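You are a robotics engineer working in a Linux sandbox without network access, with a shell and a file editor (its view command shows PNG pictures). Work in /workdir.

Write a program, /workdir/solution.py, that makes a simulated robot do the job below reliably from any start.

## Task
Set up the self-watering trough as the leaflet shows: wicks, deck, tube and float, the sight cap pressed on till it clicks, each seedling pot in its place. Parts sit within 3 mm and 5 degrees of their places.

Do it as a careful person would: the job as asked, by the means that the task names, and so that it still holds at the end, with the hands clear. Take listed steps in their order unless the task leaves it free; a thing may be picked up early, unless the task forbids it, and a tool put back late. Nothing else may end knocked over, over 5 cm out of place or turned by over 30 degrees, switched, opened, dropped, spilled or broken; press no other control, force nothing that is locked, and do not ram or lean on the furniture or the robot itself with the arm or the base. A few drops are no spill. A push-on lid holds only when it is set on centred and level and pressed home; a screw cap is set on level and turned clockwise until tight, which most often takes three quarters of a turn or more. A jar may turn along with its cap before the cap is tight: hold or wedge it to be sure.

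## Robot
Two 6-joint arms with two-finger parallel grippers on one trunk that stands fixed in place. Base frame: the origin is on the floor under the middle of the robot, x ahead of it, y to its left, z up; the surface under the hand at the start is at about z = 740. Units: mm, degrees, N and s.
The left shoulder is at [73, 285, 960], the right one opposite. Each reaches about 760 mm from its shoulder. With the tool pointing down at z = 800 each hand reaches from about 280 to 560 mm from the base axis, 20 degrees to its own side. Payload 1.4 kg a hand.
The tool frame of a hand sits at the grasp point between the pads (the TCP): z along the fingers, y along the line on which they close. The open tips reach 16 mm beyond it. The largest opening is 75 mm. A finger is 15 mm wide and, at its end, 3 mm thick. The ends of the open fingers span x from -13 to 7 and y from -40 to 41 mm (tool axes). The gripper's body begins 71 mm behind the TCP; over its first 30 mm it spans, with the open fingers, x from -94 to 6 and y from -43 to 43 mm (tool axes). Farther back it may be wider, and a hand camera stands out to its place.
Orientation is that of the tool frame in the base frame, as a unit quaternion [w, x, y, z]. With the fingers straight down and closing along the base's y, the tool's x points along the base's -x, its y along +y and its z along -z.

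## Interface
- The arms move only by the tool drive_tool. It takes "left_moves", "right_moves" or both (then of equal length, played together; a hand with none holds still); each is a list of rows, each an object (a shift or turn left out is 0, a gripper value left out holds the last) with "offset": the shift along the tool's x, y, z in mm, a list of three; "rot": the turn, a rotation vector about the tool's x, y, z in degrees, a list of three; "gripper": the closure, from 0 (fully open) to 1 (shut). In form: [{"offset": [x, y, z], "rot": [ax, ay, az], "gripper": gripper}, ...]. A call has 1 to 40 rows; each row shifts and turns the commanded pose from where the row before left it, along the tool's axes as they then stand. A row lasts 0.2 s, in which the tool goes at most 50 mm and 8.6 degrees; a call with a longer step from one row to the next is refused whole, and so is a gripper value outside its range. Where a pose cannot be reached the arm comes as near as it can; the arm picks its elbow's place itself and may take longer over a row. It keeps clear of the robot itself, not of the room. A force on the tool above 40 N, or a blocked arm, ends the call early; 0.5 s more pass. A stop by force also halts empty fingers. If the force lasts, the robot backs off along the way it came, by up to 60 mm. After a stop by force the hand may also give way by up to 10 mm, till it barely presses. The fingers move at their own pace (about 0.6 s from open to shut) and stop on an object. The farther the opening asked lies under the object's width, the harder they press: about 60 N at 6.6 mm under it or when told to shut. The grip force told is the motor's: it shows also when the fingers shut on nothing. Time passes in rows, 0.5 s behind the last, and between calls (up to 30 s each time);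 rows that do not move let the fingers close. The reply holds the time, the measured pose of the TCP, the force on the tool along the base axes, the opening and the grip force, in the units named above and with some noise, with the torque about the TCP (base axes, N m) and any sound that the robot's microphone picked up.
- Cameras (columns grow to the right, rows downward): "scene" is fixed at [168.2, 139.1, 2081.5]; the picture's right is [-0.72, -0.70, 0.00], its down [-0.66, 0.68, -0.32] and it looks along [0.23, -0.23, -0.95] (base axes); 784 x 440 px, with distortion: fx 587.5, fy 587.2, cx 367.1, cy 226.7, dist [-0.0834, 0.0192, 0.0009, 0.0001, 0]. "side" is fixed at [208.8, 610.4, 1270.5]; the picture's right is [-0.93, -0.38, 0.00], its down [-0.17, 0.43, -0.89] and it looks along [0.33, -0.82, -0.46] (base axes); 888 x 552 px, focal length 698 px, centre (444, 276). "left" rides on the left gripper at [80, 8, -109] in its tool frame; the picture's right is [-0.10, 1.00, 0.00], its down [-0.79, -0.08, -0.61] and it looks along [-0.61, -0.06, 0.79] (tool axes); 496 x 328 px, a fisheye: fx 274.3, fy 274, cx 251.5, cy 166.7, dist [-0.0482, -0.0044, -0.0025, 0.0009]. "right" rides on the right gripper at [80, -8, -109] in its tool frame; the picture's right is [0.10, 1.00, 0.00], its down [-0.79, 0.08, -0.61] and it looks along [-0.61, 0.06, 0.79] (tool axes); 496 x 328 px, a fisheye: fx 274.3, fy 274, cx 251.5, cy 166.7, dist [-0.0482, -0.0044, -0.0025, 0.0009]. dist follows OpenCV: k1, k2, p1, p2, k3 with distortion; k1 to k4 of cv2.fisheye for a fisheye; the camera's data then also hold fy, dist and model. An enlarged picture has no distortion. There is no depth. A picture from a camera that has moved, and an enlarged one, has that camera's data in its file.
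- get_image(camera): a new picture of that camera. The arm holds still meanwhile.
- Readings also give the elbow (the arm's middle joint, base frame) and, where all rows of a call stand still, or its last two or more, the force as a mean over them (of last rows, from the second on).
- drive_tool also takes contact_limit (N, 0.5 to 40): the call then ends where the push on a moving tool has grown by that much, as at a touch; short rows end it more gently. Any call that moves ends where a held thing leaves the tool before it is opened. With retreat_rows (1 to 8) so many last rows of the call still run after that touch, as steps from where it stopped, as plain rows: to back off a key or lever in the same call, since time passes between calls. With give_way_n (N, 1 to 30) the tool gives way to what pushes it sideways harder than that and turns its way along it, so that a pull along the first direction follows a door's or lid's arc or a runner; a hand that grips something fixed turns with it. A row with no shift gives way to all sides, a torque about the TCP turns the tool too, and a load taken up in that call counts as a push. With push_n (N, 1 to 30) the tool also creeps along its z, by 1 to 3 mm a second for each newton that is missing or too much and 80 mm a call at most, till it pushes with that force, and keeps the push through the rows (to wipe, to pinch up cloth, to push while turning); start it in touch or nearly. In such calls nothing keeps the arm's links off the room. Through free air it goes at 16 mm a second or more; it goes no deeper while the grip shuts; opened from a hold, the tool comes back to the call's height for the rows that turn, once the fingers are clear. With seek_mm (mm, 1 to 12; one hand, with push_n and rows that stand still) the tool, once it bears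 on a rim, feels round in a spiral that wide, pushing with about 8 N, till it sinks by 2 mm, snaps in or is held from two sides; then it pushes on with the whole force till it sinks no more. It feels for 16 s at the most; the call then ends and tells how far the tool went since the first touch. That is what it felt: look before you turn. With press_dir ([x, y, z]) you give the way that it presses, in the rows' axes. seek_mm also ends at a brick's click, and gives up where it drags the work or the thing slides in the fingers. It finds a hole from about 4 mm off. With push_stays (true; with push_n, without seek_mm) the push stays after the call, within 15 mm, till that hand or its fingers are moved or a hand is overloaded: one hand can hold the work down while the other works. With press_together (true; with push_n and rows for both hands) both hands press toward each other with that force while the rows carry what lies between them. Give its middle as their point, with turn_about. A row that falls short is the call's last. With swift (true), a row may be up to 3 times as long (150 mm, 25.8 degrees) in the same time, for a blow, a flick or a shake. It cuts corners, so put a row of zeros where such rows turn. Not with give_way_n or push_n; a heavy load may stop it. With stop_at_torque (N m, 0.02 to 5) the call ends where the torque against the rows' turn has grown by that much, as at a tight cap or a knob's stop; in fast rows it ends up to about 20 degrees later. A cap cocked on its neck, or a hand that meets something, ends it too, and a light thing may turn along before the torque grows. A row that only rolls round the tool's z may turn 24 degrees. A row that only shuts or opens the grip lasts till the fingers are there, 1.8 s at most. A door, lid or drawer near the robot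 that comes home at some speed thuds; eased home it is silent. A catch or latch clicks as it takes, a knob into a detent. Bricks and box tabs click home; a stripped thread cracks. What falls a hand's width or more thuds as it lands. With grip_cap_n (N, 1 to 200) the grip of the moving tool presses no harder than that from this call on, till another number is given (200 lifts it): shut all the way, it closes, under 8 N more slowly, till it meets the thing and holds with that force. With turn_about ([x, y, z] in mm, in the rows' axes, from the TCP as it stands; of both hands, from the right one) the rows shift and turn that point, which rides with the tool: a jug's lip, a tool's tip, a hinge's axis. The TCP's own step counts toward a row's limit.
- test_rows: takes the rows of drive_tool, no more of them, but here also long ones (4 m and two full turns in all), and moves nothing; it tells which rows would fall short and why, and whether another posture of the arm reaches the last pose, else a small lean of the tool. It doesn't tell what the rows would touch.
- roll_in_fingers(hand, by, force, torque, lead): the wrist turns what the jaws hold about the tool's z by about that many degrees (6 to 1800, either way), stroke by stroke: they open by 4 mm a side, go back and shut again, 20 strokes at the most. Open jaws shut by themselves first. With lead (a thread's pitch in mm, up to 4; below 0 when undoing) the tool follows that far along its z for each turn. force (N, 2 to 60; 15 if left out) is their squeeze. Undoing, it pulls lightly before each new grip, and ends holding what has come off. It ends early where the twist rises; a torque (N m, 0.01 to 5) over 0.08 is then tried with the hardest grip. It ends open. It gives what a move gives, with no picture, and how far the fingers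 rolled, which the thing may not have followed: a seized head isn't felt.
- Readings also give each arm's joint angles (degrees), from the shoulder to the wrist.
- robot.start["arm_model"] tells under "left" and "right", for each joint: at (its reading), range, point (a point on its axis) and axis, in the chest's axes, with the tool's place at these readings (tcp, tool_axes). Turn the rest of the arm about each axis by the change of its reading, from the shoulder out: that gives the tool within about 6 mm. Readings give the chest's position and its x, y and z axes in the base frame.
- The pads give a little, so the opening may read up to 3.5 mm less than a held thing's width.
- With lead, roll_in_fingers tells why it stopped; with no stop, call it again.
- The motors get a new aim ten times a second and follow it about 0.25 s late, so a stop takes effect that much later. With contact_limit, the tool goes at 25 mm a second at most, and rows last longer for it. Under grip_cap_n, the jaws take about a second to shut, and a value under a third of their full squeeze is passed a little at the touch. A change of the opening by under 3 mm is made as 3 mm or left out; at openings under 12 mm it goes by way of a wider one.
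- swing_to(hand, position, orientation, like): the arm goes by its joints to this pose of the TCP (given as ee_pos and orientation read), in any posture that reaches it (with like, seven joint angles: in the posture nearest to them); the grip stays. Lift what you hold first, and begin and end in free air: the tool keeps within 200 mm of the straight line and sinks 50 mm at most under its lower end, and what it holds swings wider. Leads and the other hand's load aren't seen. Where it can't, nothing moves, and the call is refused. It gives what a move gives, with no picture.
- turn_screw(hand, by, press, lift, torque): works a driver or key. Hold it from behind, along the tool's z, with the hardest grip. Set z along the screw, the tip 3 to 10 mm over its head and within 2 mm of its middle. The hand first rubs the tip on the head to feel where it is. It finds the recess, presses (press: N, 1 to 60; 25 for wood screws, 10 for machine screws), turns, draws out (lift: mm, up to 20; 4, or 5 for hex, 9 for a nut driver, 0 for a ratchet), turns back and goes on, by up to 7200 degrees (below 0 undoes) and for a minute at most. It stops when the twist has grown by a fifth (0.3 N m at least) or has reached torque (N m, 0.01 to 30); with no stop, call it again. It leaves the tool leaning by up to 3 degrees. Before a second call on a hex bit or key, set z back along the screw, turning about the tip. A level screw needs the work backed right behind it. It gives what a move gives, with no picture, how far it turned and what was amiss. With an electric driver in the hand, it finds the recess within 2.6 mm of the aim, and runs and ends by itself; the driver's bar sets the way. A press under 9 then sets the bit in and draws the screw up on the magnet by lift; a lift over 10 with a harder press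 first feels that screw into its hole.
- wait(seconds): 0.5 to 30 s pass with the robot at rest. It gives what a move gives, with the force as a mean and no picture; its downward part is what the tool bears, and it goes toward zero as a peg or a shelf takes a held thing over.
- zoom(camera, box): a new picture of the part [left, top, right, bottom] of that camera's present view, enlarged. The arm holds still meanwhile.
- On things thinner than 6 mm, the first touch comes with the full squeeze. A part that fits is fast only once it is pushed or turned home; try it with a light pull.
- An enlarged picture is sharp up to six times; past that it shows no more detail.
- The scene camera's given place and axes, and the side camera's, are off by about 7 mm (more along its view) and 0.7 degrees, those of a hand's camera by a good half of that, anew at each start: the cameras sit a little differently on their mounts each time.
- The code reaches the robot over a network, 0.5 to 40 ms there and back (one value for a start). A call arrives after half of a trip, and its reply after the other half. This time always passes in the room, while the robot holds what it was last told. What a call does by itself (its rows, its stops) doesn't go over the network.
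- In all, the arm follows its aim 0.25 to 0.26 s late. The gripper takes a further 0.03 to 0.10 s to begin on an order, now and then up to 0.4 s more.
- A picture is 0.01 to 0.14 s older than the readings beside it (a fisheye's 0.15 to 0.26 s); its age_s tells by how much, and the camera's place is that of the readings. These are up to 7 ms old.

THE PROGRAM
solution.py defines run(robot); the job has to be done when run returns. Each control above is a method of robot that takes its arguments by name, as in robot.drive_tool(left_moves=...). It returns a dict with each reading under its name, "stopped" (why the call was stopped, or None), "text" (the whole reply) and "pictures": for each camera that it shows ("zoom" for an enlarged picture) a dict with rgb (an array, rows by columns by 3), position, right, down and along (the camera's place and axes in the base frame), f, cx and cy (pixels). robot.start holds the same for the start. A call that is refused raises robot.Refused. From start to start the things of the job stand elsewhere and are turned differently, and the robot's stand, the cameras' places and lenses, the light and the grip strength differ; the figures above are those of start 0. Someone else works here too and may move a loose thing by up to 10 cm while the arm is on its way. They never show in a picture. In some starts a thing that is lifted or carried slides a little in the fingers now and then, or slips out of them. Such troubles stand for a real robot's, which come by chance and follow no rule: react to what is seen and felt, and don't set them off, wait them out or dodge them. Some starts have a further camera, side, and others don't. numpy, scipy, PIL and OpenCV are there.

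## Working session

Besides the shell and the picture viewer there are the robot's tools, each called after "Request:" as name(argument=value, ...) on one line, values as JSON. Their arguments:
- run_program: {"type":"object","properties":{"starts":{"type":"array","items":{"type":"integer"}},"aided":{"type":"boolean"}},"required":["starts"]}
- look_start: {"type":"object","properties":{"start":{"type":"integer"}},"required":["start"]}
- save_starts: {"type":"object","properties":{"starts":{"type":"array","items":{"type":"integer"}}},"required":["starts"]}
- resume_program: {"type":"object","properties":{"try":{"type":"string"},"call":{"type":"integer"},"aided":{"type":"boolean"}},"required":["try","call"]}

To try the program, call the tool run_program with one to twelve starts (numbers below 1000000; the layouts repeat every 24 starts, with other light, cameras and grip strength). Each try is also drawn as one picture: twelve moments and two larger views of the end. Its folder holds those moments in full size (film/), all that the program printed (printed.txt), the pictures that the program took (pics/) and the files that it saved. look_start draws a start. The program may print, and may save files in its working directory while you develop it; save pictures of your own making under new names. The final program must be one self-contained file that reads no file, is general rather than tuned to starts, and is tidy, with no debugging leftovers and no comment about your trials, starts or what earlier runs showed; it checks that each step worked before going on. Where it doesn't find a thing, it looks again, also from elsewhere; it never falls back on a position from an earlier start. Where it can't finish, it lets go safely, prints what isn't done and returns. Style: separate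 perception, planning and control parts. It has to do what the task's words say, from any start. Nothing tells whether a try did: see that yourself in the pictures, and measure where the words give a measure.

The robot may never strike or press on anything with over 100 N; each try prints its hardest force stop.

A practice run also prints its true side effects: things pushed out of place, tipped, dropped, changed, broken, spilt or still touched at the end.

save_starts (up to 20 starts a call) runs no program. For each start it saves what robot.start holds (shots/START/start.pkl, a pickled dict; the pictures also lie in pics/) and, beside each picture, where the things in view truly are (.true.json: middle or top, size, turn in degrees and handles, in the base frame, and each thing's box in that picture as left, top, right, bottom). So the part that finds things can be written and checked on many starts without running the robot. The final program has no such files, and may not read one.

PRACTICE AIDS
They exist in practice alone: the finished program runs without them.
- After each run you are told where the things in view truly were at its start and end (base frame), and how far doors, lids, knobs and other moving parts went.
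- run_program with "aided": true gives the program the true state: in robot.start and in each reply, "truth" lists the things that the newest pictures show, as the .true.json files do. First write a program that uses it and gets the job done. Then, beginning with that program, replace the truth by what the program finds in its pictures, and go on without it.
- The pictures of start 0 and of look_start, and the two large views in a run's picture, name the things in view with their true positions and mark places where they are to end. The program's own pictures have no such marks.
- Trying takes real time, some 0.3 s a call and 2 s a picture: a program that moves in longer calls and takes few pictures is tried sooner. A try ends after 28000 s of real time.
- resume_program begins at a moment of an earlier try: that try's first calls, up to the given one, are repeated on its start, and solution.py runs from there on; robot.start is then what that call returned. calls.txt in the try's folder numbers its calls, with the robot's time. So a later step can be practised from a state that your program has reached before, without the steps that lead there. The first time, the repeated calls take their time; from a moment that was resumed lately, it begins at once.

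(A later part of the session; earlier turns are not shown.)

View /workdir/v/m.png

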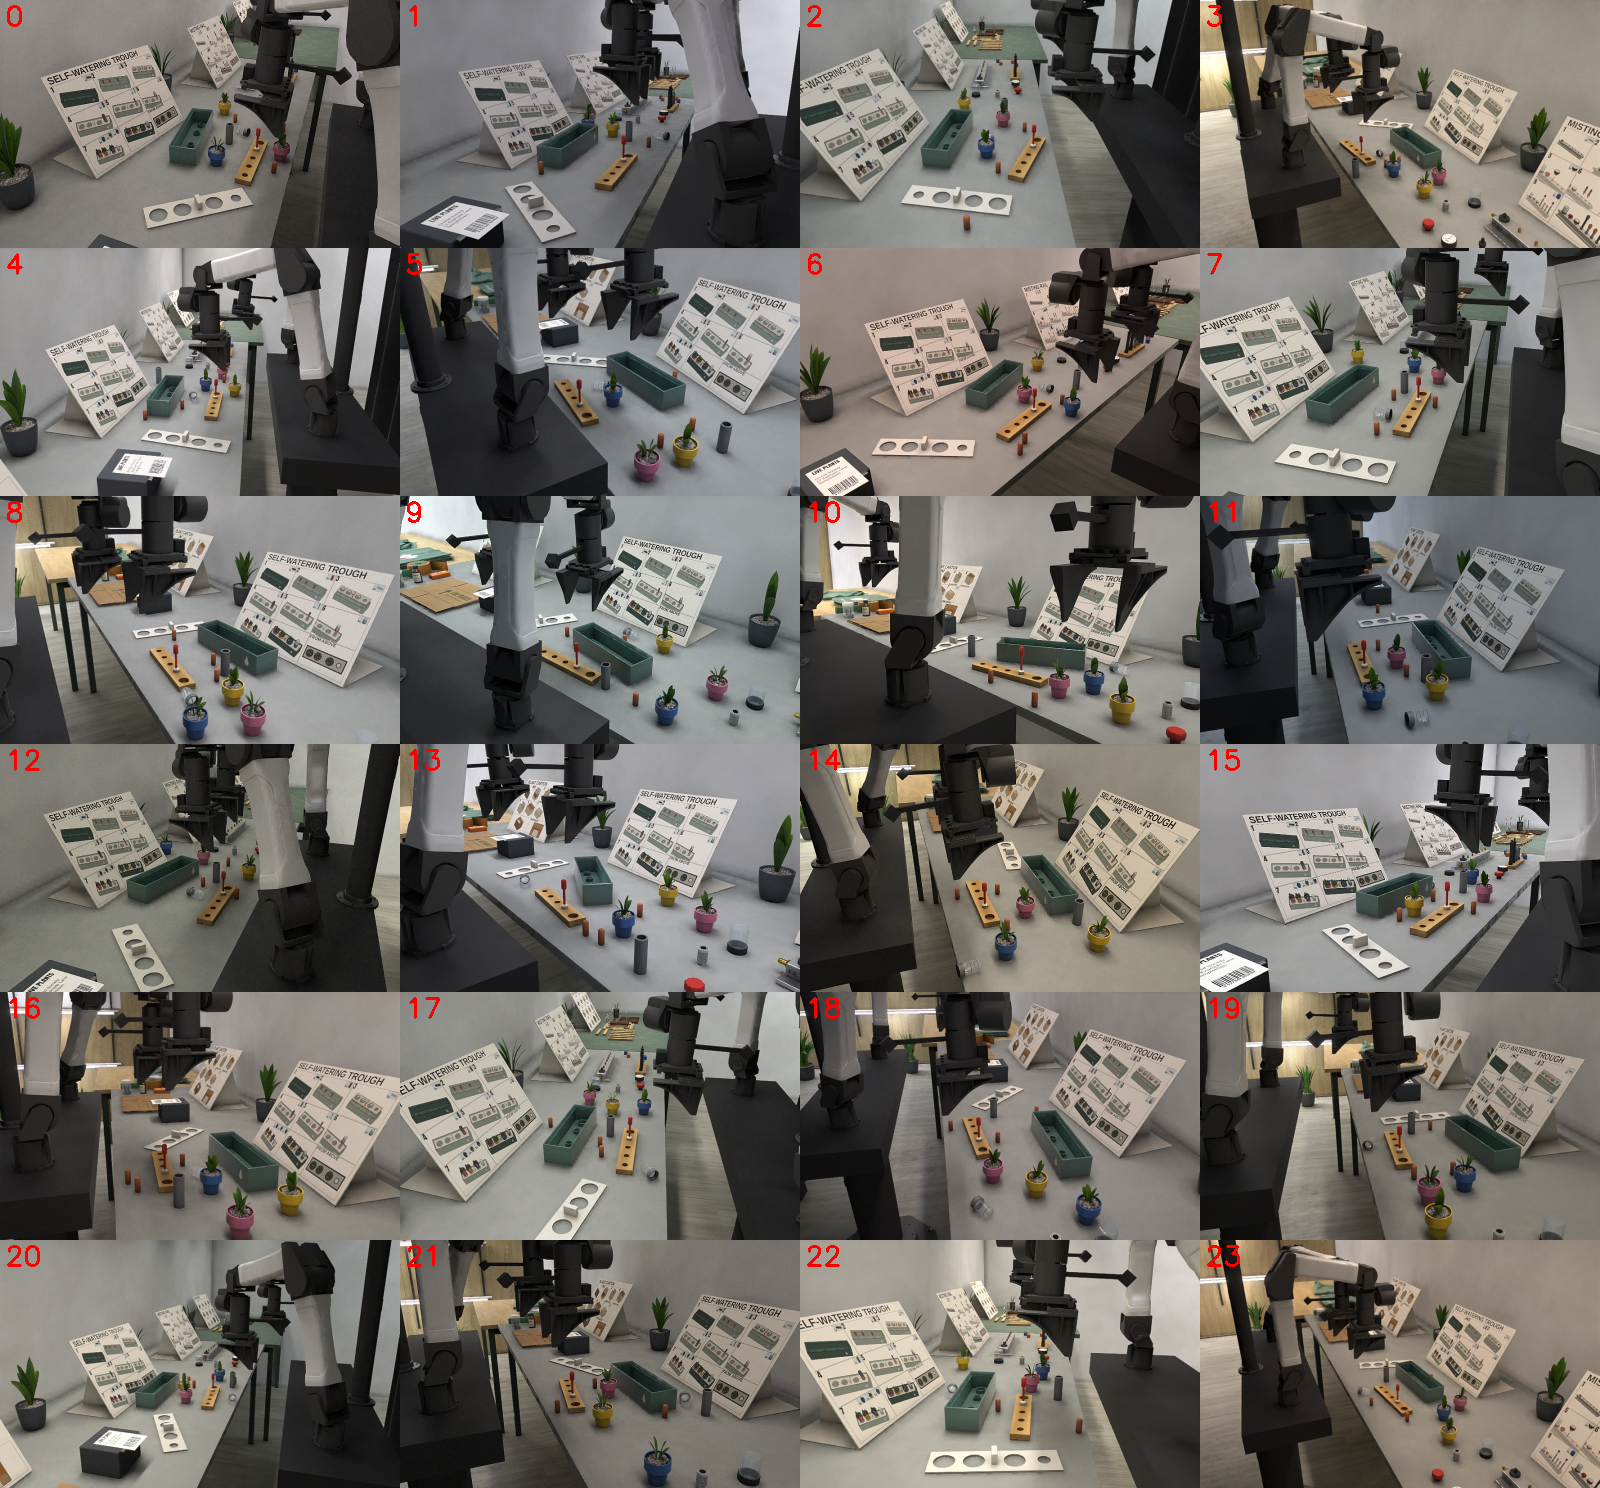

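Request:
save_starts(starts=[24,25,26,27,28,29,30,31,1000,1001,1002,1003,50006,50007,50008,50009,777777,777778,777779,777780])

```text
shots/24: start.pkl, pics/000_scene.true.json, pics/000_right.true.json, pics/000_left.true.json, pics/000_side.true.json
shots/25: start.pkl, pics/000_scene.true.json, pics/000_right.true.json, pics/000_left.true.json, pics/000_side.true.json
shots/26: start.pkl, pics/000_scene.true.json, pics/000_right.true.json, pics/000_left.true.json, pics/000_side.true.json
shots/27: start.pkl, pics/000_scene.true.json, pics/000_right.true.json, pics/000_left.true.json, pics/000_side.true.json
shots/28: start.pkl, pics/000_scene.true.json, pics/000_right.true.json, pics/000_left.true.json, pics/000_side.true.json
shots/29: start.pkl, pics/000_scene.true.json, pics/000_right.true.json, pics/000_left.true.json, pics/000_side.true.json
shots/30: start.pkl, pics/000_scene.true.json, pics/000_right.true.json, pics/000_left.true.json, pics/000_side.true.json
shots/31: start.pkl, pics/000_scene.true.json, pics/000_right.true.json, pics/000_left.true.json, pics/000_side.true.json
shots/1000: start.pkl, pics/000_scene.true.json, pics/000_right.true.json, pics/000_left.true.json, pics/000_side.true.json
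shots/1001: start.pkl, pics/000_scene.true.json, pics/000_right.true.json, pics/000_left.true.json, pics/000_side.true.json
shots/1002: start.pkl, pics/000_scene.true.json, pics/000_right.true.json, pics/000_left.true.json, pics/000_side.true.json
shots/1003: start.pkl, pics/000_scene.true.json, pics/000_right.true.json, pics/000_left.true.json, pics/000_side.true.json
shots/50006: start.pkl, pics/000_scene.true.json, pics/000_right.true.json, pics/000_left.true.json, pics/000_side.true.json
shots/50007: start.pkl, pics/000_scene.true.json, pics/000_right.true.json, pics/000_left.true.json, pics/000_side.true.json
shots/50008: start.pkl, pics/000_scene.true.json, pics/000_right.true.json, pics/000_left.true.json, pics/000_side.true.json
shots/50009: start.pkl, pics/000_scene.true.json, pics/000_right.true.json, pics/000_left.true.json, pics/000_side.true.json
shots/777777: start.pkl, pics/000_scene.true.json, pics/000_right.true.json, pics/000_left.true.json, pics/000_side.true.json
shots/777778: start.pkl, pics/000_scene.true.json, pics/000_right.true.json, pics/000_left.true.json, pics/000_side.true.json
shots/777779: start.pkl, pics/000_scene.true.json, pics/000_right.true.json, pics/000_left.true.json, pics/000_side.true.json
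shots/777780: start.pkl, pics/000_scene.true.json, pics/000_right.true.json, pics/000_left.true.json, pics/000_side.true.json
```

```bash
cd /workdir; cat > dev/leaf2.py <<'E'
import sys,os; sys.path.insert(0,'dev')
from common import *
ref=cv2.imread('runs/003_start0/pics/001_zoom.png')
H=cv2.getPerspectiveTransform(np.float32([[155,142],[565,17],[704,307],[370,531]]),np.float32([[0,0],[630,0],[630,470],[0,470]]))
ref=cv2.warpPerspective(ref,H,(630,470)); cv2.imwrite('v/ref.png',ref)
sift=cv2.SIFT_create(contrastThreshold=0.01); k0,d0=sift.detectAndCompute(cv2.cvtColor(ref,6),None)
ims=[]
for s in sorted(int(a) for a in os.listdir('shots')):
    st=start(s); best=None
    for cam in ('side','scene'):
        im=cv2.resize(st['pictures'][cam]['rgb'][:,:,::-1],None,fx=2,fy=2,interpolation=cv2.INTER_CUBIC)
        k,d=sift.detectAndCompute(cv2.cvtColor(im,6),None)
        m=[a for a,b in cv2.BFMatcher().knnMatch(d0,d,k=2) if a.distance<0.8*b.distance]
        if len(m)<8: continue
        H,inl=cv2.findHomography(np.float32([k[a.trainIdx].pt for a in m]),np.float32([k0[a.queryIdx].pt for a in m]),cv2.RANSAC,4)
        if H is not None and (best is None or inl.sum()>best[0]): best=(inl.sum(),cv2.warpPerspective(im,H,(630,470)))
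    w=best[1][330:470,0:420].copy()
    w=np.clip(w*(220/max(1,np.percentile(w,90))),0,255).astype(np.uint8)
    cv2.putText(w,str(s),(5,25),0,0.7,(0,0,255),2); ims.append(w)
cv2.imwrite('v/m.png',np.vstack([np.hstack(ims[i:i+4]) for i in range(0,44,4)]))
for s in (0,24,1,25,1000,16,777777,9):
    print(s,[(t['name'],t['centre']) for t in truth(s) if t['name'] in('watering trough','sight cap','pot deck')])
E
python3 dev/leaf2.py
```

```text
0 [('watering trough', [565.0, -209.0, 771.0]), ('pot deck', [433.0, 70.0, 754.0]), ('sight cap', [434.0, -324.0, 755.0])]
24 [('watering trough', [565.0, -209.0, 771.0]), ('pot deck', [433.0, 70.0, 754.0]), ('sight cap', [434.0, -324.0, 755.0])]
1 [('watering trough', [538.0, -190.0, 771.0]), ('pot deck', [451.0, 154.0, 754.0]), ('sight cap', [301.0, -433.0, 755.0])]
25 [('watering trough', [538.0, -190.0, 771.0]), ('pot deck', [451.0, 154.0, 754.0]), ('sight cap', [301.0, -433.0, 755.0])]
1000 [('watering trough', [523.0, -150.0, 771.0]), ('pot deck', [405.0, 130.0, 754.0]), ('sight cap', [406.0, -181.0, 755.0])]
16 [('watering trough', [523.0, -150.0, 771.0]), ('pot deck', [405.0, 130.0, 754.0]), ('sight cap', [406.0, -181.0, 755.0])]
777777 [('watering trough', [468.0, -188.0, 771.0]), ('pot deck', [502.0, 156.0, 754.0]), ('sight cap', [625.0, -155.0, 755.0])]
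9 [('watering trough', [468.0, -188.0, 771.0]), ('pot deck', [502.0, 156.0, 754.0]), ('sight cap', [625.0, -155.0, 755.0])]
```

View /workdir/v/m.png

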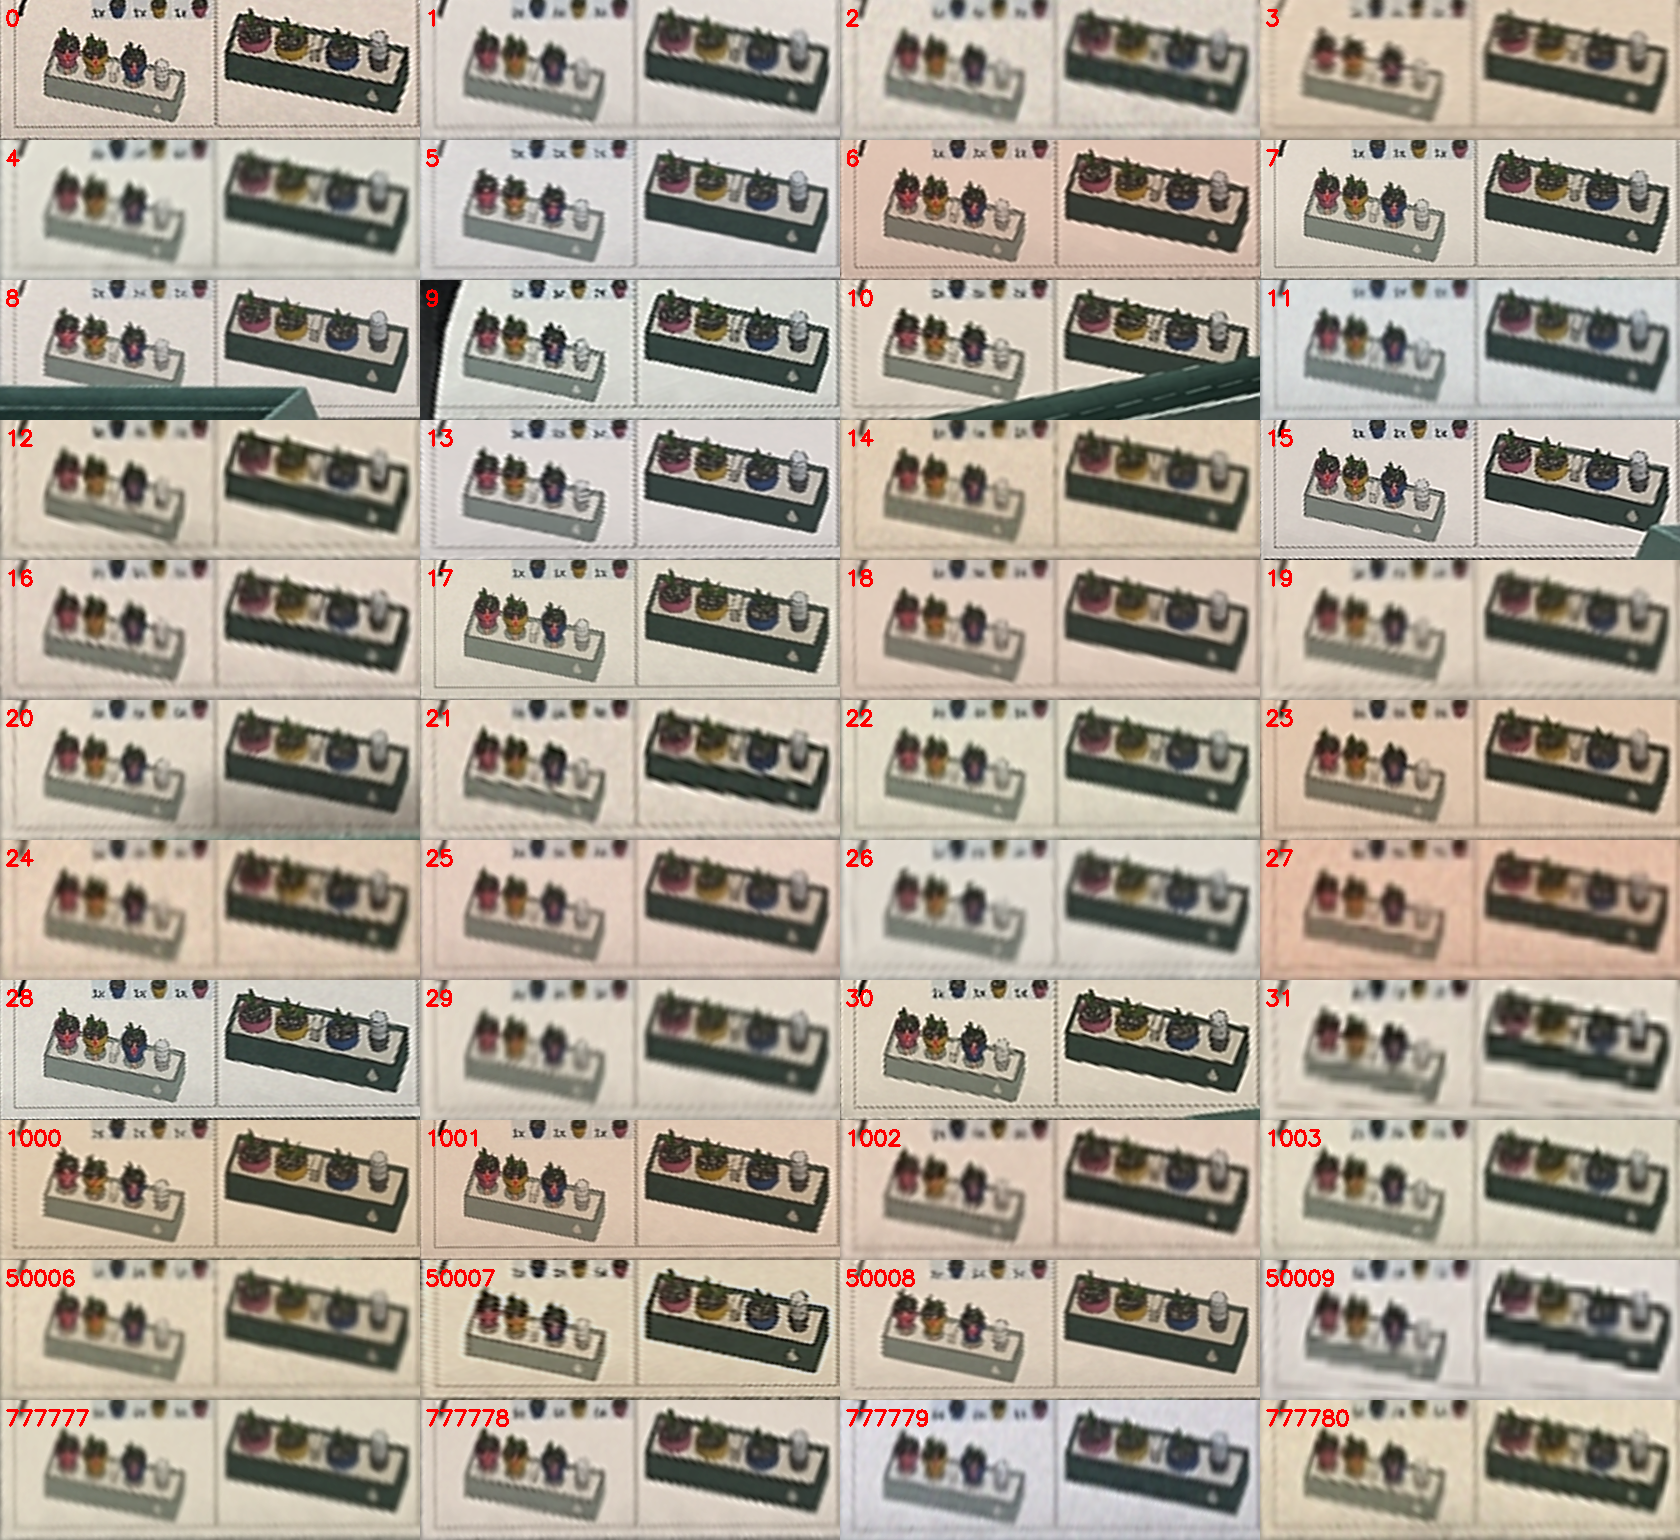

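```bash
cd /workdir; cat > dev/kin.py <<'E'
import numpy as np
from scipy.spatial.transform import Rotation as Rot
IDX=[0,1,3,4,5,6]
def rotv(v): return Rot.from_rotvec(v).as_matrix()
class Arm:
    def __init__(s,st,side):
        m=st['arm_model'][side]; c=np.array(st['chest position'])
        s.q0=np.array(m['at'])[IDX]; s.rng=np.array(m['range'])[IDX]
        s.P=np.array(m['point'])[IDX]+c; s.A=np.array(m['axis'])[IDX]; s.A/=np.linalg.norm(s.A,axis=1)[:,None]
        s.tcp=np.array(m['tcp'])+c; s.R=Rot.from_matrix(np.array(m['tool_axes']).T).as_matrix()
    def fk(s,q,jac=False):
        R=np.eye(3); t=np.zeros(3); ax=[];pt=[]
        for i in range(6):
            ax.append(R@s.A[i]); pt.append(R@s.P[i]+t)
            Ri=rotv(s.A[i]*np.radians(q[i]-s.q0[i]))
            t=R@(s.P[i]-Ri@s.P[i])+t; R=R@Ri
        p=R@s.tcp+t
        if jac:
            ax=np.array(ax);pt=np.array(pt)
            return p,R@s.R,np.vstack([np.cross(ax,p-pt).T,ax.T]),pt
        return p,R@s.R
    def ik(s,p,R,q=None):
        q=(s.q0 if q is None else q).copy()
        for it in range(60):
            pp,RR,J,_=s.fk(q,True)
            e=np.r_[p-pp,200*Rot.from_matrix(R@RR.T).as_rotvec()]
            if np.linalg.norm(e)<0.05: return q,True
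            J[3:]*=200
            d=np.degrees(np.linalg.solve(J.T@J+25*np.eye(6),J.T@e))
            q=q+d*min(1,15/np.abs(d).max()); q=np.clip(q,s.rng[:,0],s.rng[:,1]); q[2]=max(q[2],15)
        return q,False
def toolR(az,tilt):
    return rotv([0,0,np.radians(az)])@rotv([0,-np.radians(tilt),0])@np.diag([-1.,1,-1])
E
cat > dev/t1.py <<'E'
import sys; sys.path.insert(0,'dev')
from common import *; from kin import *
st=start(0); a=Arm(st,'right')
for side in ('right','left'):
    b=Arm(st,side)
    p,R,J,pt=b.fk(np.array([0,0,90,90,90,0.]),True); print(np.round(p,2),np.round(R,3),np.round(pt,2),np.round(J[3:].T,3),sep='\n')
for s in (1,2,3):
    print(start(s)['arm_model']['right']['at'],Arm(start(s),'right').fk(np.array([0,0,90,90,90,0.]))[0])
print('max reach at z=775; rows tilt, cols az')
azs=[0,30,60,80,90,100,110,120,130]
print('    ',azs)
for tilt in (-45,-30,-20,-10,0,10,20,30,45,60):
    row=[]
    for az in azs:
        q=None;ok_r=[]
        for r in range(200,760,10):
            q1,ok=a.ik(np.array([60+r,-300,775.]),toolR(az,tilt),np.array([0,40,80,60-tilt,90,0.]) if q is None else q)
            if ok: ok_r.append(r); q=q1
            elif ok_r: break
        row.append(f'{ok_r[0]}-{ok_r[-1]}' if ok_r else '   -   ')
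    print(f'{tilt:4d}',' '.join(row))
E
python3 dev/t1.py
```

```text
[ 280.83 -300.01 1043.79]
[[-1.  0.  0.]
 [ 0.  1. -0.]
 [-0. -0. -1.]]
[[  59.8  -300.    919.2 ]
 [  79.79 -299.98  960.1 ]
 [  79.81 -299.95 1224.06]
 [ 324.75 -299.95 1284.17]
 [ 364.32 -300.03 1210.16]
 [ 324.81 -300.03 1174.87]]
[[ 0.  0.  1.]
 [ 0.  1.  0.]
 [ 0.  1. -0.]
 [ 0.  1. -0.]
 [-1.  0. -0.]
 [ 0. -0. -1.]]
[ 280.79  299.96 1043.79]
[[-1. -0. -0.]
 [-0.  1.  0.]
 [ 0.  0. -1.]]
[[  59.8   300.    919.2 ]
 [  79.84  300.    960.1 ]
 [  79.8   299.96 1224.05]
 [ 324.89  299.98 1284.04]
 [ 364.32  299.95 1210.13]
 [ 324.84  299.96 1174.74]]
[[ 0.  0. -1.]
 [ 0.  1.  0.]
 [ 0.  1.  0.]
 [ 0.  1. -0.]
 [ 1. -0. -0.]
 [ 0. -0.  1.]]
[-17.85, 11.37, 0.0, 93.7, 74.93, 90.09, -18.19] [ 280.96962443 -299.91153317 1043.72155543]
[-43.56, 4.03, 0.0, 101.93, 73.52, 90.65, -43.49] [ 281.0863462  -299.95624504 1043.76091658]
[6.98, 1.26, 0.0, 104.86, 73.83, 89.69, 6.99] [ 280.99640105 -299.98248449 1043.66191713]
max reach at z=775; rows tilt, cols az
     [0, 30, 60, 80, 90, 100, 110, 120, 130]
 -45 200-270 200-290 200-370 200-450 200-490 200-530 200-570 200-610 200-410
 -30 200-350 200-370 200-420 200-480 200-510 200-540 200-570 200-600 200-410
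 -20 200-400 200-410 200-460 200-490 200-520 200-540 200-560 200-580 200-370
 -10 200-440 200-450 200-480 200-510 200-520 200-540 200-550 200-570 200-290
   0 200-480 200-490 200-500 200-520 200-530 200-530 200-540 200-550    -   
  10 200-530 200-530 200-530 200-530 200-530 200-530 200-530 200-310    -   
  20 200-570 200-560 200-550 200-530 200-530 200-520 200-510    -       -   
  30 200-610 200-600 200-570 200-540 200-520 200-510    -       -       -   
  45 250-670 220-650 200-590 200-540 230-510 440-480    -       -       -   
  60 300-720 260-690 200-620 280-530 460-480    -       -       -       -   
```

```bash
cd /workdir; cat > dev/exp_base.py <<'E'
import numpy as np, pickle, time
from scipy.spatial.transform import Rotation as Rot
np.set_printoptions(precision=2,suppress=True,linewidth=200)
def rotv(v): return Rot.from_rotvec(v).as_matrix()
def toolR(az,tilt): return rotv([0,0,np.radians(az)])@rotv([0,-np.radians(tilt),0])@np.diag([-1.,1,-1])
def q2R(q): return Rot.from_quat([q[1],q[2],q[3],q[0]]).as_matrix()
def R2q(R):
    q=Rot.from_matrix(R).as_quat(); return [float(q[3]),*map(float,q[:3])]
def rvec(R): return np.degrees(Rot.from_matrix(R).as_rotvec())
LOG=[]
class H:
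    def __init__(s,robot,side):
        s.robot=robot;s.side=side;s.take(robot.start,'start'); s.cp,s.cR=s.p.copy(),s.R.copy()
    def take(s,r,tag):
        s.r=r; s.p=np.array(r[s.side+'_ee_pos']); s.R=q2R(r[s.side+'_orientation']); s.q=np.array(r[s.side+'_joint angles'])
        LOG.append((tag,s.side,{k:v for k,v in r.items() if k not in('pictures',)},getattr(s,'cp',None),getattr(s,'cR',None)))
    def show(s,tag):
        print(f"{tag:12s} t={s.r['time']:.1f} p",s.p,'err',s.p-s.cp,'rot',rvec(s.R@s.cR.T),'F',np.array(s.r[s.side+'_force']),'gap',s.r[s.side+'_finger_gap'],s.r['stopped'],list(s.r['pictures']))
    def rows(s,rows,tag='',**kw):
        for w in rows:
            s.cp=s.cp+s.cR@np.array(w.get('offset',[0,0,0.])); s.cR=s.cR@rotv(np.radians(w.get('rot',[0,0,0.])))
        r=s.robot.drive_tool(**{s.side+'_moves':rows},**kw); s.take(r,tag); s.show(tag); return r
    def go(s,p,R=None,step=30,grip=None,tag='go',hold=0,**kw):
        R=s.cR if R is None else R; p=np.array(p,float)
        v=rvec(s.cR.T@R); n=int(max(1,np.ceil(np.linalg.norm(p-s.cp)/step),np.ceil(np.linalg.norm(v)/7)))
        rows=[];Rk=s.cR
        for i in range(n):
            w={'offset':(Rk.T@(p-s.cp)/n).tolist(),'rot':(v/n).tolist()}
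            if grip is not None: w['gripper']=grip
            rows.append(w); Rk=Rk@rotv(np.radians(v/n))
        return s.rows(rows+[{'offset':[0,0,0]}]*hold,tag,**kw)
    def swing(s,p,R):
        s.cp,s.cR=np.array(p,float),R
        r=s.robot.swing_to(hand=s.side,position=list(map(float,p)),orientation=R2q(R)); s.take(r,'swing'); s.show('swing')
def save(): pickle.dump(LOG,open('log.pkl','wb'))
E
cat dev/exp_base.py > solution.py; cat >> solution.py <<'E'
def run(robot):
    L=H(robot,'left'); Rr=H(robot,'right')
    L.swing([250,420,1000],toolR(20,0))
    print(L.r['text'])
    r=Rr.rows([{'offset':[0,0,0]}],'zero'); print(r['text'])
    for i in range(2): Rr.rows([{'offset':[0,0,0]}],'zero')
    Rr.go([400,-250,950],toolR(0,0))
    for i in range(2): Rr.rows([{'offset':[0,0,0]}],'zero')
    Rr.go([480,-220,900],toolR(0,10))
    Rr.rows([{'offset':[0,0,0]}],'zero')
    robot.zoom(camera='right',box=[0,0,496,328])
    robot.zoom(camera='right',box=[124,82,372,246])
    for d in ([1,0,0],[0,1,0],[0,0,1]):
        for sg in (1,-1):
            for i in range(5): Rr.go(Rr.cp+sg*np.array(d)*2,tag=f'{sg}{d}')
    for g in (0.5,0.8,1.0):
        Rr.rows([{'gripper':g}],'grip')
        robot.zoom(camera='right',box=[124,82,372,246])
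    Rr.go([400,-100,900],toolR(0,0),grip=0)
    robot.zoom(camera='side',box=[300,0,800,400])
    Rr.go([400,-100,900],toolR(90,0),grip=0)
    robot.zoom(camera='side',box=[300,0,800,400])
    robot.zoom(camera='right',box=[0,0,496,328])
    save()
E
```

```text
(no output)
```

Request:
run_program(starts=[0], aided=true)

```text
start 0: the program ran to its end; ended at 39 s after 52 calls; force stops 0; side effects: none; picture: runs/005_start0/film.png
truly, at the start (base frame, mm): watering trough middle [565.0, -209.0, 771.0], turned 99.0 degrees; clay wick middle [480.0, -399.0, 758.0], turned 22.0 degrees; clay wick middle [291.0, -140.0, 758.0], turned -75.0 degrees; clay wick middle [305.0, -390.0, 758.0], turned 104.0 degrees; pot deck middle [433.0, 70.0, 754.0], turned -140.0 degrees; level tube middle [456.0, -248.0, 775.0], turned -76.0 degrees; level float middle [358.0, -213.0, 789.0], turned -90.0 degrees; pink seedling pot middle [286.0, -218.0, 787.0], turned -53.0 degrees; yellow seedling pot middle [540.0, -454.0, 787.0], turned -31.0 degrees; blue seedling pot middle [455.0, -121.0, 787.0], turned -169.0 degrees; sight cap middle [434.0, -324.0, 755.0], turned -20.0 degrees; parts block middle [358.0, -170.0, 748.0], turned -90.0 degrees; filter screen middle [438.0, -615.0, 757.0], turned -90.0 degrees; valve wheel middle [348.0, -665.0, 753.0], turned -90.0 degrees; filter bowl middle [533.0, -630.0, 767.0], turned -90.0 degrees; address label middle [463.0, 340.0, 815.0], turned -90.0 degrees
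truly, at the end (base frame, mm): watering trough middle [565.0, -209.0, 771.0], turned 99.0 degrees; clay wick middle [480.0, -399.0, 758.0], turned 22.0 degrees; clay wick middle [291.0, -140.0, 758.0], turned -75.0 degrees; clay wick middle [305.0, -390.0, 758.0], turned 104.0 degrees; pot deck middle [433.0, 70.0, 754.0], turned -140.0 degrees; level tube middle [456.0, -248.0, 775.0], turned -76.0 degrees; level float middle [358.0, -213.0, 789.0], turned -90.0 degrees; pink seedling pot middle [286.0, -218.0, 787.0], turned -53.0 degrees; yellow seedling pot middle [540.0, -454.0, 787.0], turned -31.0 degrees; blue seedling pot middle [455.0, -121.0, 787.0], turned -169.0 degrees; sight cap middle [434.0, -324.0, 755.0], turned -20.0 degrees; parts block middle [358.0, -170.0, 748.0], turned -90.0 degrees; plant carton right bottom flap middle [336.0, 535.0, 744.0], turned to -0.0 degrees (shut 90.0, open 0.0); address label middle [463.0, 340.0, 815.0], turned -90.0 degrees; plant carton back bottom flap middle [332.0, 570.0, 751.0], turned to 0.0 degrees (shut 90.0, open 0.0); plant carton right wall middle [426.0, 535.0, 744.0], turned to 2.0 degrees (shut 90.0, open 0.0)
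truly, parts that move: plant carton right bottom flap turns from 90 (shut) to 0 (open) degrees: -0 at the start, -0 to -0 on the way, -0 at the end; plant carton back bottom flap turns from 90 (shut) to 0 (open) degrees: 0 at the start, 0 to 0 on the way, 0 at the end; plant carton right wall turns from 90 (shut) to 0 (open) degrees: 2 at the start, 2 to 2 on the way, 2 at the end; plant carton back wall turns from 90 (shut) to 0 (open) degrees: 178 at the start, 178 to 178 on the way, 178 at the end
.25] F [ 0.4 -0.1  0.3] gap 74.9 None []
-1[0, 1, 0]  t=21.3 p [ 479.2 -211.8  898.9] err [-0.8  0.2 -1.1] rot [0.32 0.24 0.26] F [-0.2 -0.5 -0.1] gap 74.9 None []
-1[0, 1, 0]  t=22.1 p [ 479.9 -213.6  899.4] err [-0.1  0.4 -0.6] rot [0.34 0.24 0.03] F [ 1.2  0.4 -0.4] gap 74.9 None []
-1[0, 1, 0]  t=22.8 p [ 479.5 -214.4  898.7] err [-0.5  1.6 -1.3] rot [0.22 0.24 0.13] F [ 0.5  1.6 -0.1] gap 74.9 None []
-1[0, 1, 0]  t=23.5 p [ 478.7 -216.2  897.3] err [-1.3  1.8 -2.7] rot [0.22 0.48 0.13] F [1.5 0.  0.2] gap 74.9 None []
-1[0, 1, 0]  t=24.3 p [ 479.1 -218.7  897.5] err [-0.9  1.3 -2.5] rot [0.11 0.48 0.01] F [ 0.6  0.  -0.4] gap 74.9 None []
1[0, 0, 1]   t=25.0 p [ 478.8 -218.9  897.9] err [-1.2  1.1 -4.1] rot [0.11 0.6  0.01] F [-3.  -0.2 -2. ] gap 74.9 None []
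1[0, 0, 1]   t=25.7 p [ 478.8 -218.6  899.6] err [-1.2  1.4 -4.4] rot [0.11 0.48 0.01] F [0.  1.2 0.4] gap 74.9 None []
1[0, 0, 1]   t=26.5 p [ 479.  -218.9  901.9] err [-1.   1.1 -4.1] rot [0.11 0.48 0.01] F [-2.6  0.4 -1.3] gap 74.9 None []
1[0, 0, 1]   t=27.2 p [ 479.3 -218.8  904. ] err [-0.7  1.2 -4. ] rot [0.11 0.48 0.01] F [-1.2  0.1 -0.7] gap 74.9 None []
1[0, 0, 1]   t=27.9 p [ 479.3 -218.5  906. ] err [-0.7  1.5 -4. ] rot [0.11 0.48 0.01] F [ 0.   0.8 -0.4] gap 74.9 None []
-1[0, 0, 1]  t=28.6 p [ 479.5 -218.   905.9] err [-0.5  2.  -2.1] rot [0.1  0.48 0.12] F [ 0.8 -0.4 -1.1] gap 74.9 None []
-1[0, 0, 1]  t=29.4 p [ 480.1 -218.8  904.3] err [ 0.1  1.2 -1.7] rot [0.11 0.36 0.01] F [-1.4 -1.1 -0.7] gap 74.9 None []
-1[0, 0, 1]  t=30.1 p [ 479.7 -218.3  903.4] err [-0.3  1.7 -0.6] rot [0.1  0.24 0.12] F [ 2.3 -0.2  1. ] gap 74.9 None []
-1[0, 0, 1]  t=30.9 p [ 479.2 -219.   900.1] err [-0.8  1.  -1.9] rot [0.1  0.36 0.12] F [0.2 0.8 0.1] gap 74.9 None []
-1[0, 0, 1]  t=31.6 p [ 480.1 -218.5  900. ] err [0.1 1.5 0. ] rot [0.22 0.24 0.13] F [ 1.2  0.9 -1.4] gap 74.9 None []
grip         t=32.7 p [ 479.4 -218.8  898.5] err [-0.6  1.2 -1.5] rot [-0.01  0.24  0.11] F [ 1.4 -0.4  0.1] gap 37.8 None []
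grip         t=33.7 p [ 479.7 -219.3  898.4] err [-0.3  0.7 -1.6] rot [0.11 0.24 0.01] F [ 1.5  0.1 -0.3] gap 14.8 None []
grip         t=34.6 p [ 479.  -219.4  899.4] err [-1.   0.6 -0.6] rot [ 0.    0.36 -0.  ] F [-0.9  0.   0. ] gap 0.0 None []
go           t=36.2 p [ 401.5 -101.9  902.6] err [ 1.5 -1.9  2.6] rot [-0.   -0.57  0.23] F [-2.7 -1.3 -1. ] gap 74.9 None []
go           t=39.4 p [ 399.8 -101.2  898. ] err [-0.2 -1.2 -2. ] rot [-0.24  0.24 -0.32] F [ 3.7  3.1 -0.2] gap 74.9 None []
```

```bash
cd /workdir; ls runs/005_start0 runs/005_start0/pics | tr '\n' ' '; grep -v -E "^(left|right|chest|time)" runs/005_start0/printed.txt | head -30 | cut -c1-170; P=runs/005_start0/pics; python3 dev/cat.py v/a.png 2 1 $(ls $P/*zoom.png | head -5) $(ls $P/*zoom.png | tail -1); python3 dev/cat.py v/b.png 2 1 $(ls $P/*zoom.png | tail -3 | head -2); cat $(ls $P/*zoom.json | head -2)
```

```text
runs/005_start0: calls.txt film film.png log.pkl pics printed.txt solution.py  runs/005_start0/pics: 000_left.json 000_left.png 000_right.json 000_right.png 000_scene.json 000_scene.png 000_side.json 000_side.png 011_zoom.json 011_zoom.png 012_zoom.json 012_zoom.png 049_zoom.json 049_zoom.png 051_zoom.json 051_zoom.png 053_zoom.json 053_zoom.png 055_zoom.json 055_zoom.png 058_zoom.json 058_zoom.png 059_zoom.json 059_zoom.png swing        t=1.7 p [254.1 422.8 999. ] err [ 4.1  2.8 -1. ] rot [ 1.   -0.4   0.04] F [1.3 0.3 0.7] gap 74.9 None []
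zero         t=2.4 p [ 318.  -405.6 1010. ] err [0.  0.1 0. ] rot [0.   0.   0.11] F [ 0.6  0.3 -0.1] gap 74.9 None []
zero         t=3.1 p [ 318.  -405.6 1010. ] err [0.  0.1 0. ] rot [0.   0.   0.11] F [-0.4 -0.3 -0.6] gap 74.9 None []
zero         t=3.9 p [ 318.  -405.6 1010. ] err [0.  0.1 0. ] rot [0.   0.   0.11] F [-0.1 -0.9 -0.3] gap 74.9 None []
go           t=5.8 p [ 397.3 -251.3  949.1] err [-2.7 -1.3 -0.9] rot [ 0.11  0.34 -0.11] F [-3.1 -1.  -0.1] gap 74.9 None []
zero         t=6.5 p [ 397.2 -251.3  949.2] err [-2.8 -1.3 -0.8] rot [ 0.11  0.34 -0.11] F [-0.4 -1.4  0.2] gap 74.9 None []
zero         t=7.3 p [ 397.2 -251.3  949.2] err [-2.8 -1.3 -0.8] rot [ 0.11  0.34 -0.11] F [-1.1 -0.5 -1.2] gap 74.9 None []
go           t=8.7 p [ 478.2 -220.3  901.5] err [-1.8 -0.3  1.5] rot [0.21 0.13 0.25] F [ 1.9  0.  -0.8] gap 74.9 None []
zero         t=9.4 p [ 478.6 -220.3  901.4] err [-1.4 -0.3  1.4] rot [0.21 0.13 0.25] F [-0.1 -1.1  0.6] gap 74.9 None []
1[1, 0, 0]   t=10.2 p [ 480.8 -219.5  901.1] err [-1.2  0.5  1.1] rot [0.21 0.02 0.25] F [-3.2 -0.4  0. ] gap 74.9 None []
1[1, 0, 0]   t=11.0 p [ 483.3 -219.5  901.3] err [-0.7  0.5  1.3] rot [ 0.22 -0.21  0.13] F [-1.1  0.1 -0.2] gap 74.9 None []
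1[1, 0, 0]   t=11.8 p [ 484.9 -218.8  900.9] err [-1.1  1.2  0.9] rot [ 0.21 -0.1   0.25] F [-4.7 -0.7 -0.7] gap 74.9 None []
1[1, 0, 0]   t=12.5 p [ 487.9 -219.2  901. ] err [-0.1  0.8  1. ] rot [ 0.22 -0.21  0.13] F [-1.3  0.3 -0.6] gap 74.9 None []
1[1, 0, 0]   t=13.3 p [ 489.6 -218.9  901.3] err [-0.4  1.1  1.3] rot [ 0.22 -0.21  0.13] F [-1.4 -0.5 -0.9] gap 74.9 None []
-1[1, 0, 0]  t=14.0 p [ 489.2 -219.2  901.1] err [1.2 0.8 1.1] rot [ 0.23 -0.21  0.02] F [4.5 0.1 0.6] gap 74.9 None []
-1[1, 0, 0]  t=14.7 p [ 485.8 -219.7  896.7] err [-0.2  0.3 -3.3] rot [0.1  0.48 0.12] F [ 1.9 -0.4  0.7] gap 74.9 None []
-1[1, 0, 0]  t=15.5 p [ 484.4 -220.   897.3] err [ 0.4 -0.  -2.7] rot [0.1  0.48 0.12] F [ 1.1 -0.5 -0.4] gap 74.9 None []
-1[1, 0, 0]  t=16.2 p [ 482.2 -219.9  897.4] err [ 0.2  0.1 -2.6] rot [0.09 0.48 0.24] F [ 1.7 -0.7 -0.9] gap 74.9 None []
-1[1, 0, 0]  t=16.9 p [ 480.2 -220.8  898.3] err [ 0.2 -0.8 -1.7] rot [0.1  0.36 0.12] F [1.8 0.7 0.4] gap 74.9 None []
1[0, 1, 0]   t=17.7 p [ 479.8 -219.3  898. ] err [-0.2 -1.3 -2. ] rot [0.09 0.48 0.24] F [-2.6 -0.2 -0.7] gap 74.9 None []
1[0, 1, 0]   t=18.4 p [ 479.4 -217.3  898.3] err [-0.6 -1.3 -1.7] rot [0.09 0.48 0.24] F [ 0.  -0.3 -0.6] gap 74.9 None []
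1[0, 1, 0]   t=19.1 p [ 479.  -214.7  897.9] err [-1.  -0.7 -2.1] rot [0.21 0.48 0.25] F [ 0.2 -0.5  1. ] gap 74.9 None []
1[0, 1, 0]   t=19.9 p [ 478.8 -212.9  898.2] err [-1.2 -0.9 -1.8] rot [0.21 0.36 0.25] F [-0.5 -0.2  0.5] gap 74.9 None []
1[0, 1, 0]   t=20.6 p [ 478.7 -211.4  898.2] err [-1.3 -1.4 -1.8] rot [0.21 0.36 0.25] F [ 0.4 -0.1  0.3] gap 74.9 None []
-1[0, 1, 0]  t=21.3 p [ 479.2 -211.8  898.9] err [-0.8  0.2 -1.1] rot [0.32 0.24 0.26] F [-0.2 -0.5 -0.1] gap 74.9 None []
-1[0, 1, 0]  t=22.1 p [ 479.9 -213.6  899.4] err [-0.1  0.4 -0.6] rot [0.34 0.24 0.03] F [ 1.2  0.4 -0.4] gap 74.9 None []
-1[0, 1, 0]  t=22.8 p [ 479.5 -214.4  898.7] err [-0.5  1.6 -1.3] rot [0.22 0.24 0.13] F [ 0.5  1.6 -0.1] gap 74.9 None []
-1[0, 1, 0]  t=23.5 p [ 478.7 -216.2  897.3] err [-1.3  1.8 -2.7] rot [0.22 0.48 0.13] F [1.5 0.  0.2] gap 74.9 None []
-1[0, 1, 0]  t=24.3 p [ 479.1 -218.7  897.5] err [-0.9  1.3 -2.5] rot [0.11 0.48 0.01] F [ 0.6  0.  -0.4] gap 74.9 None []
1[0, 0, 1]   t=25.0 p [ 478.8 -218.9  897.9] err [-1.2  1.1 -4.1] rot [0.11 0.6  0.01] F [-3.  -0.2 -2. ] gap 74.9 None []
{"position": [382.3, -228.6, 995.2], "right": [-0.0993, 0.995, -0.0142], "down": [0.6703, 0.0775, 0.738], "along": [0.7355, 0.0637, -0.6746], "f": 115.6, "cx": 247.8, "cy": 247.8, "age_s": 0.256}{"position": [382.3, -228.6, 995.2], "right": [-0.0993, 0.995, -0.0142], "down": [0.6704, 0.0775, 0.738], "along": [0.7354, 0.0637, -0.6747], "f": 483.1, "cx": 256.2, "cy": 253.6, "age_s": 0.23}
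```

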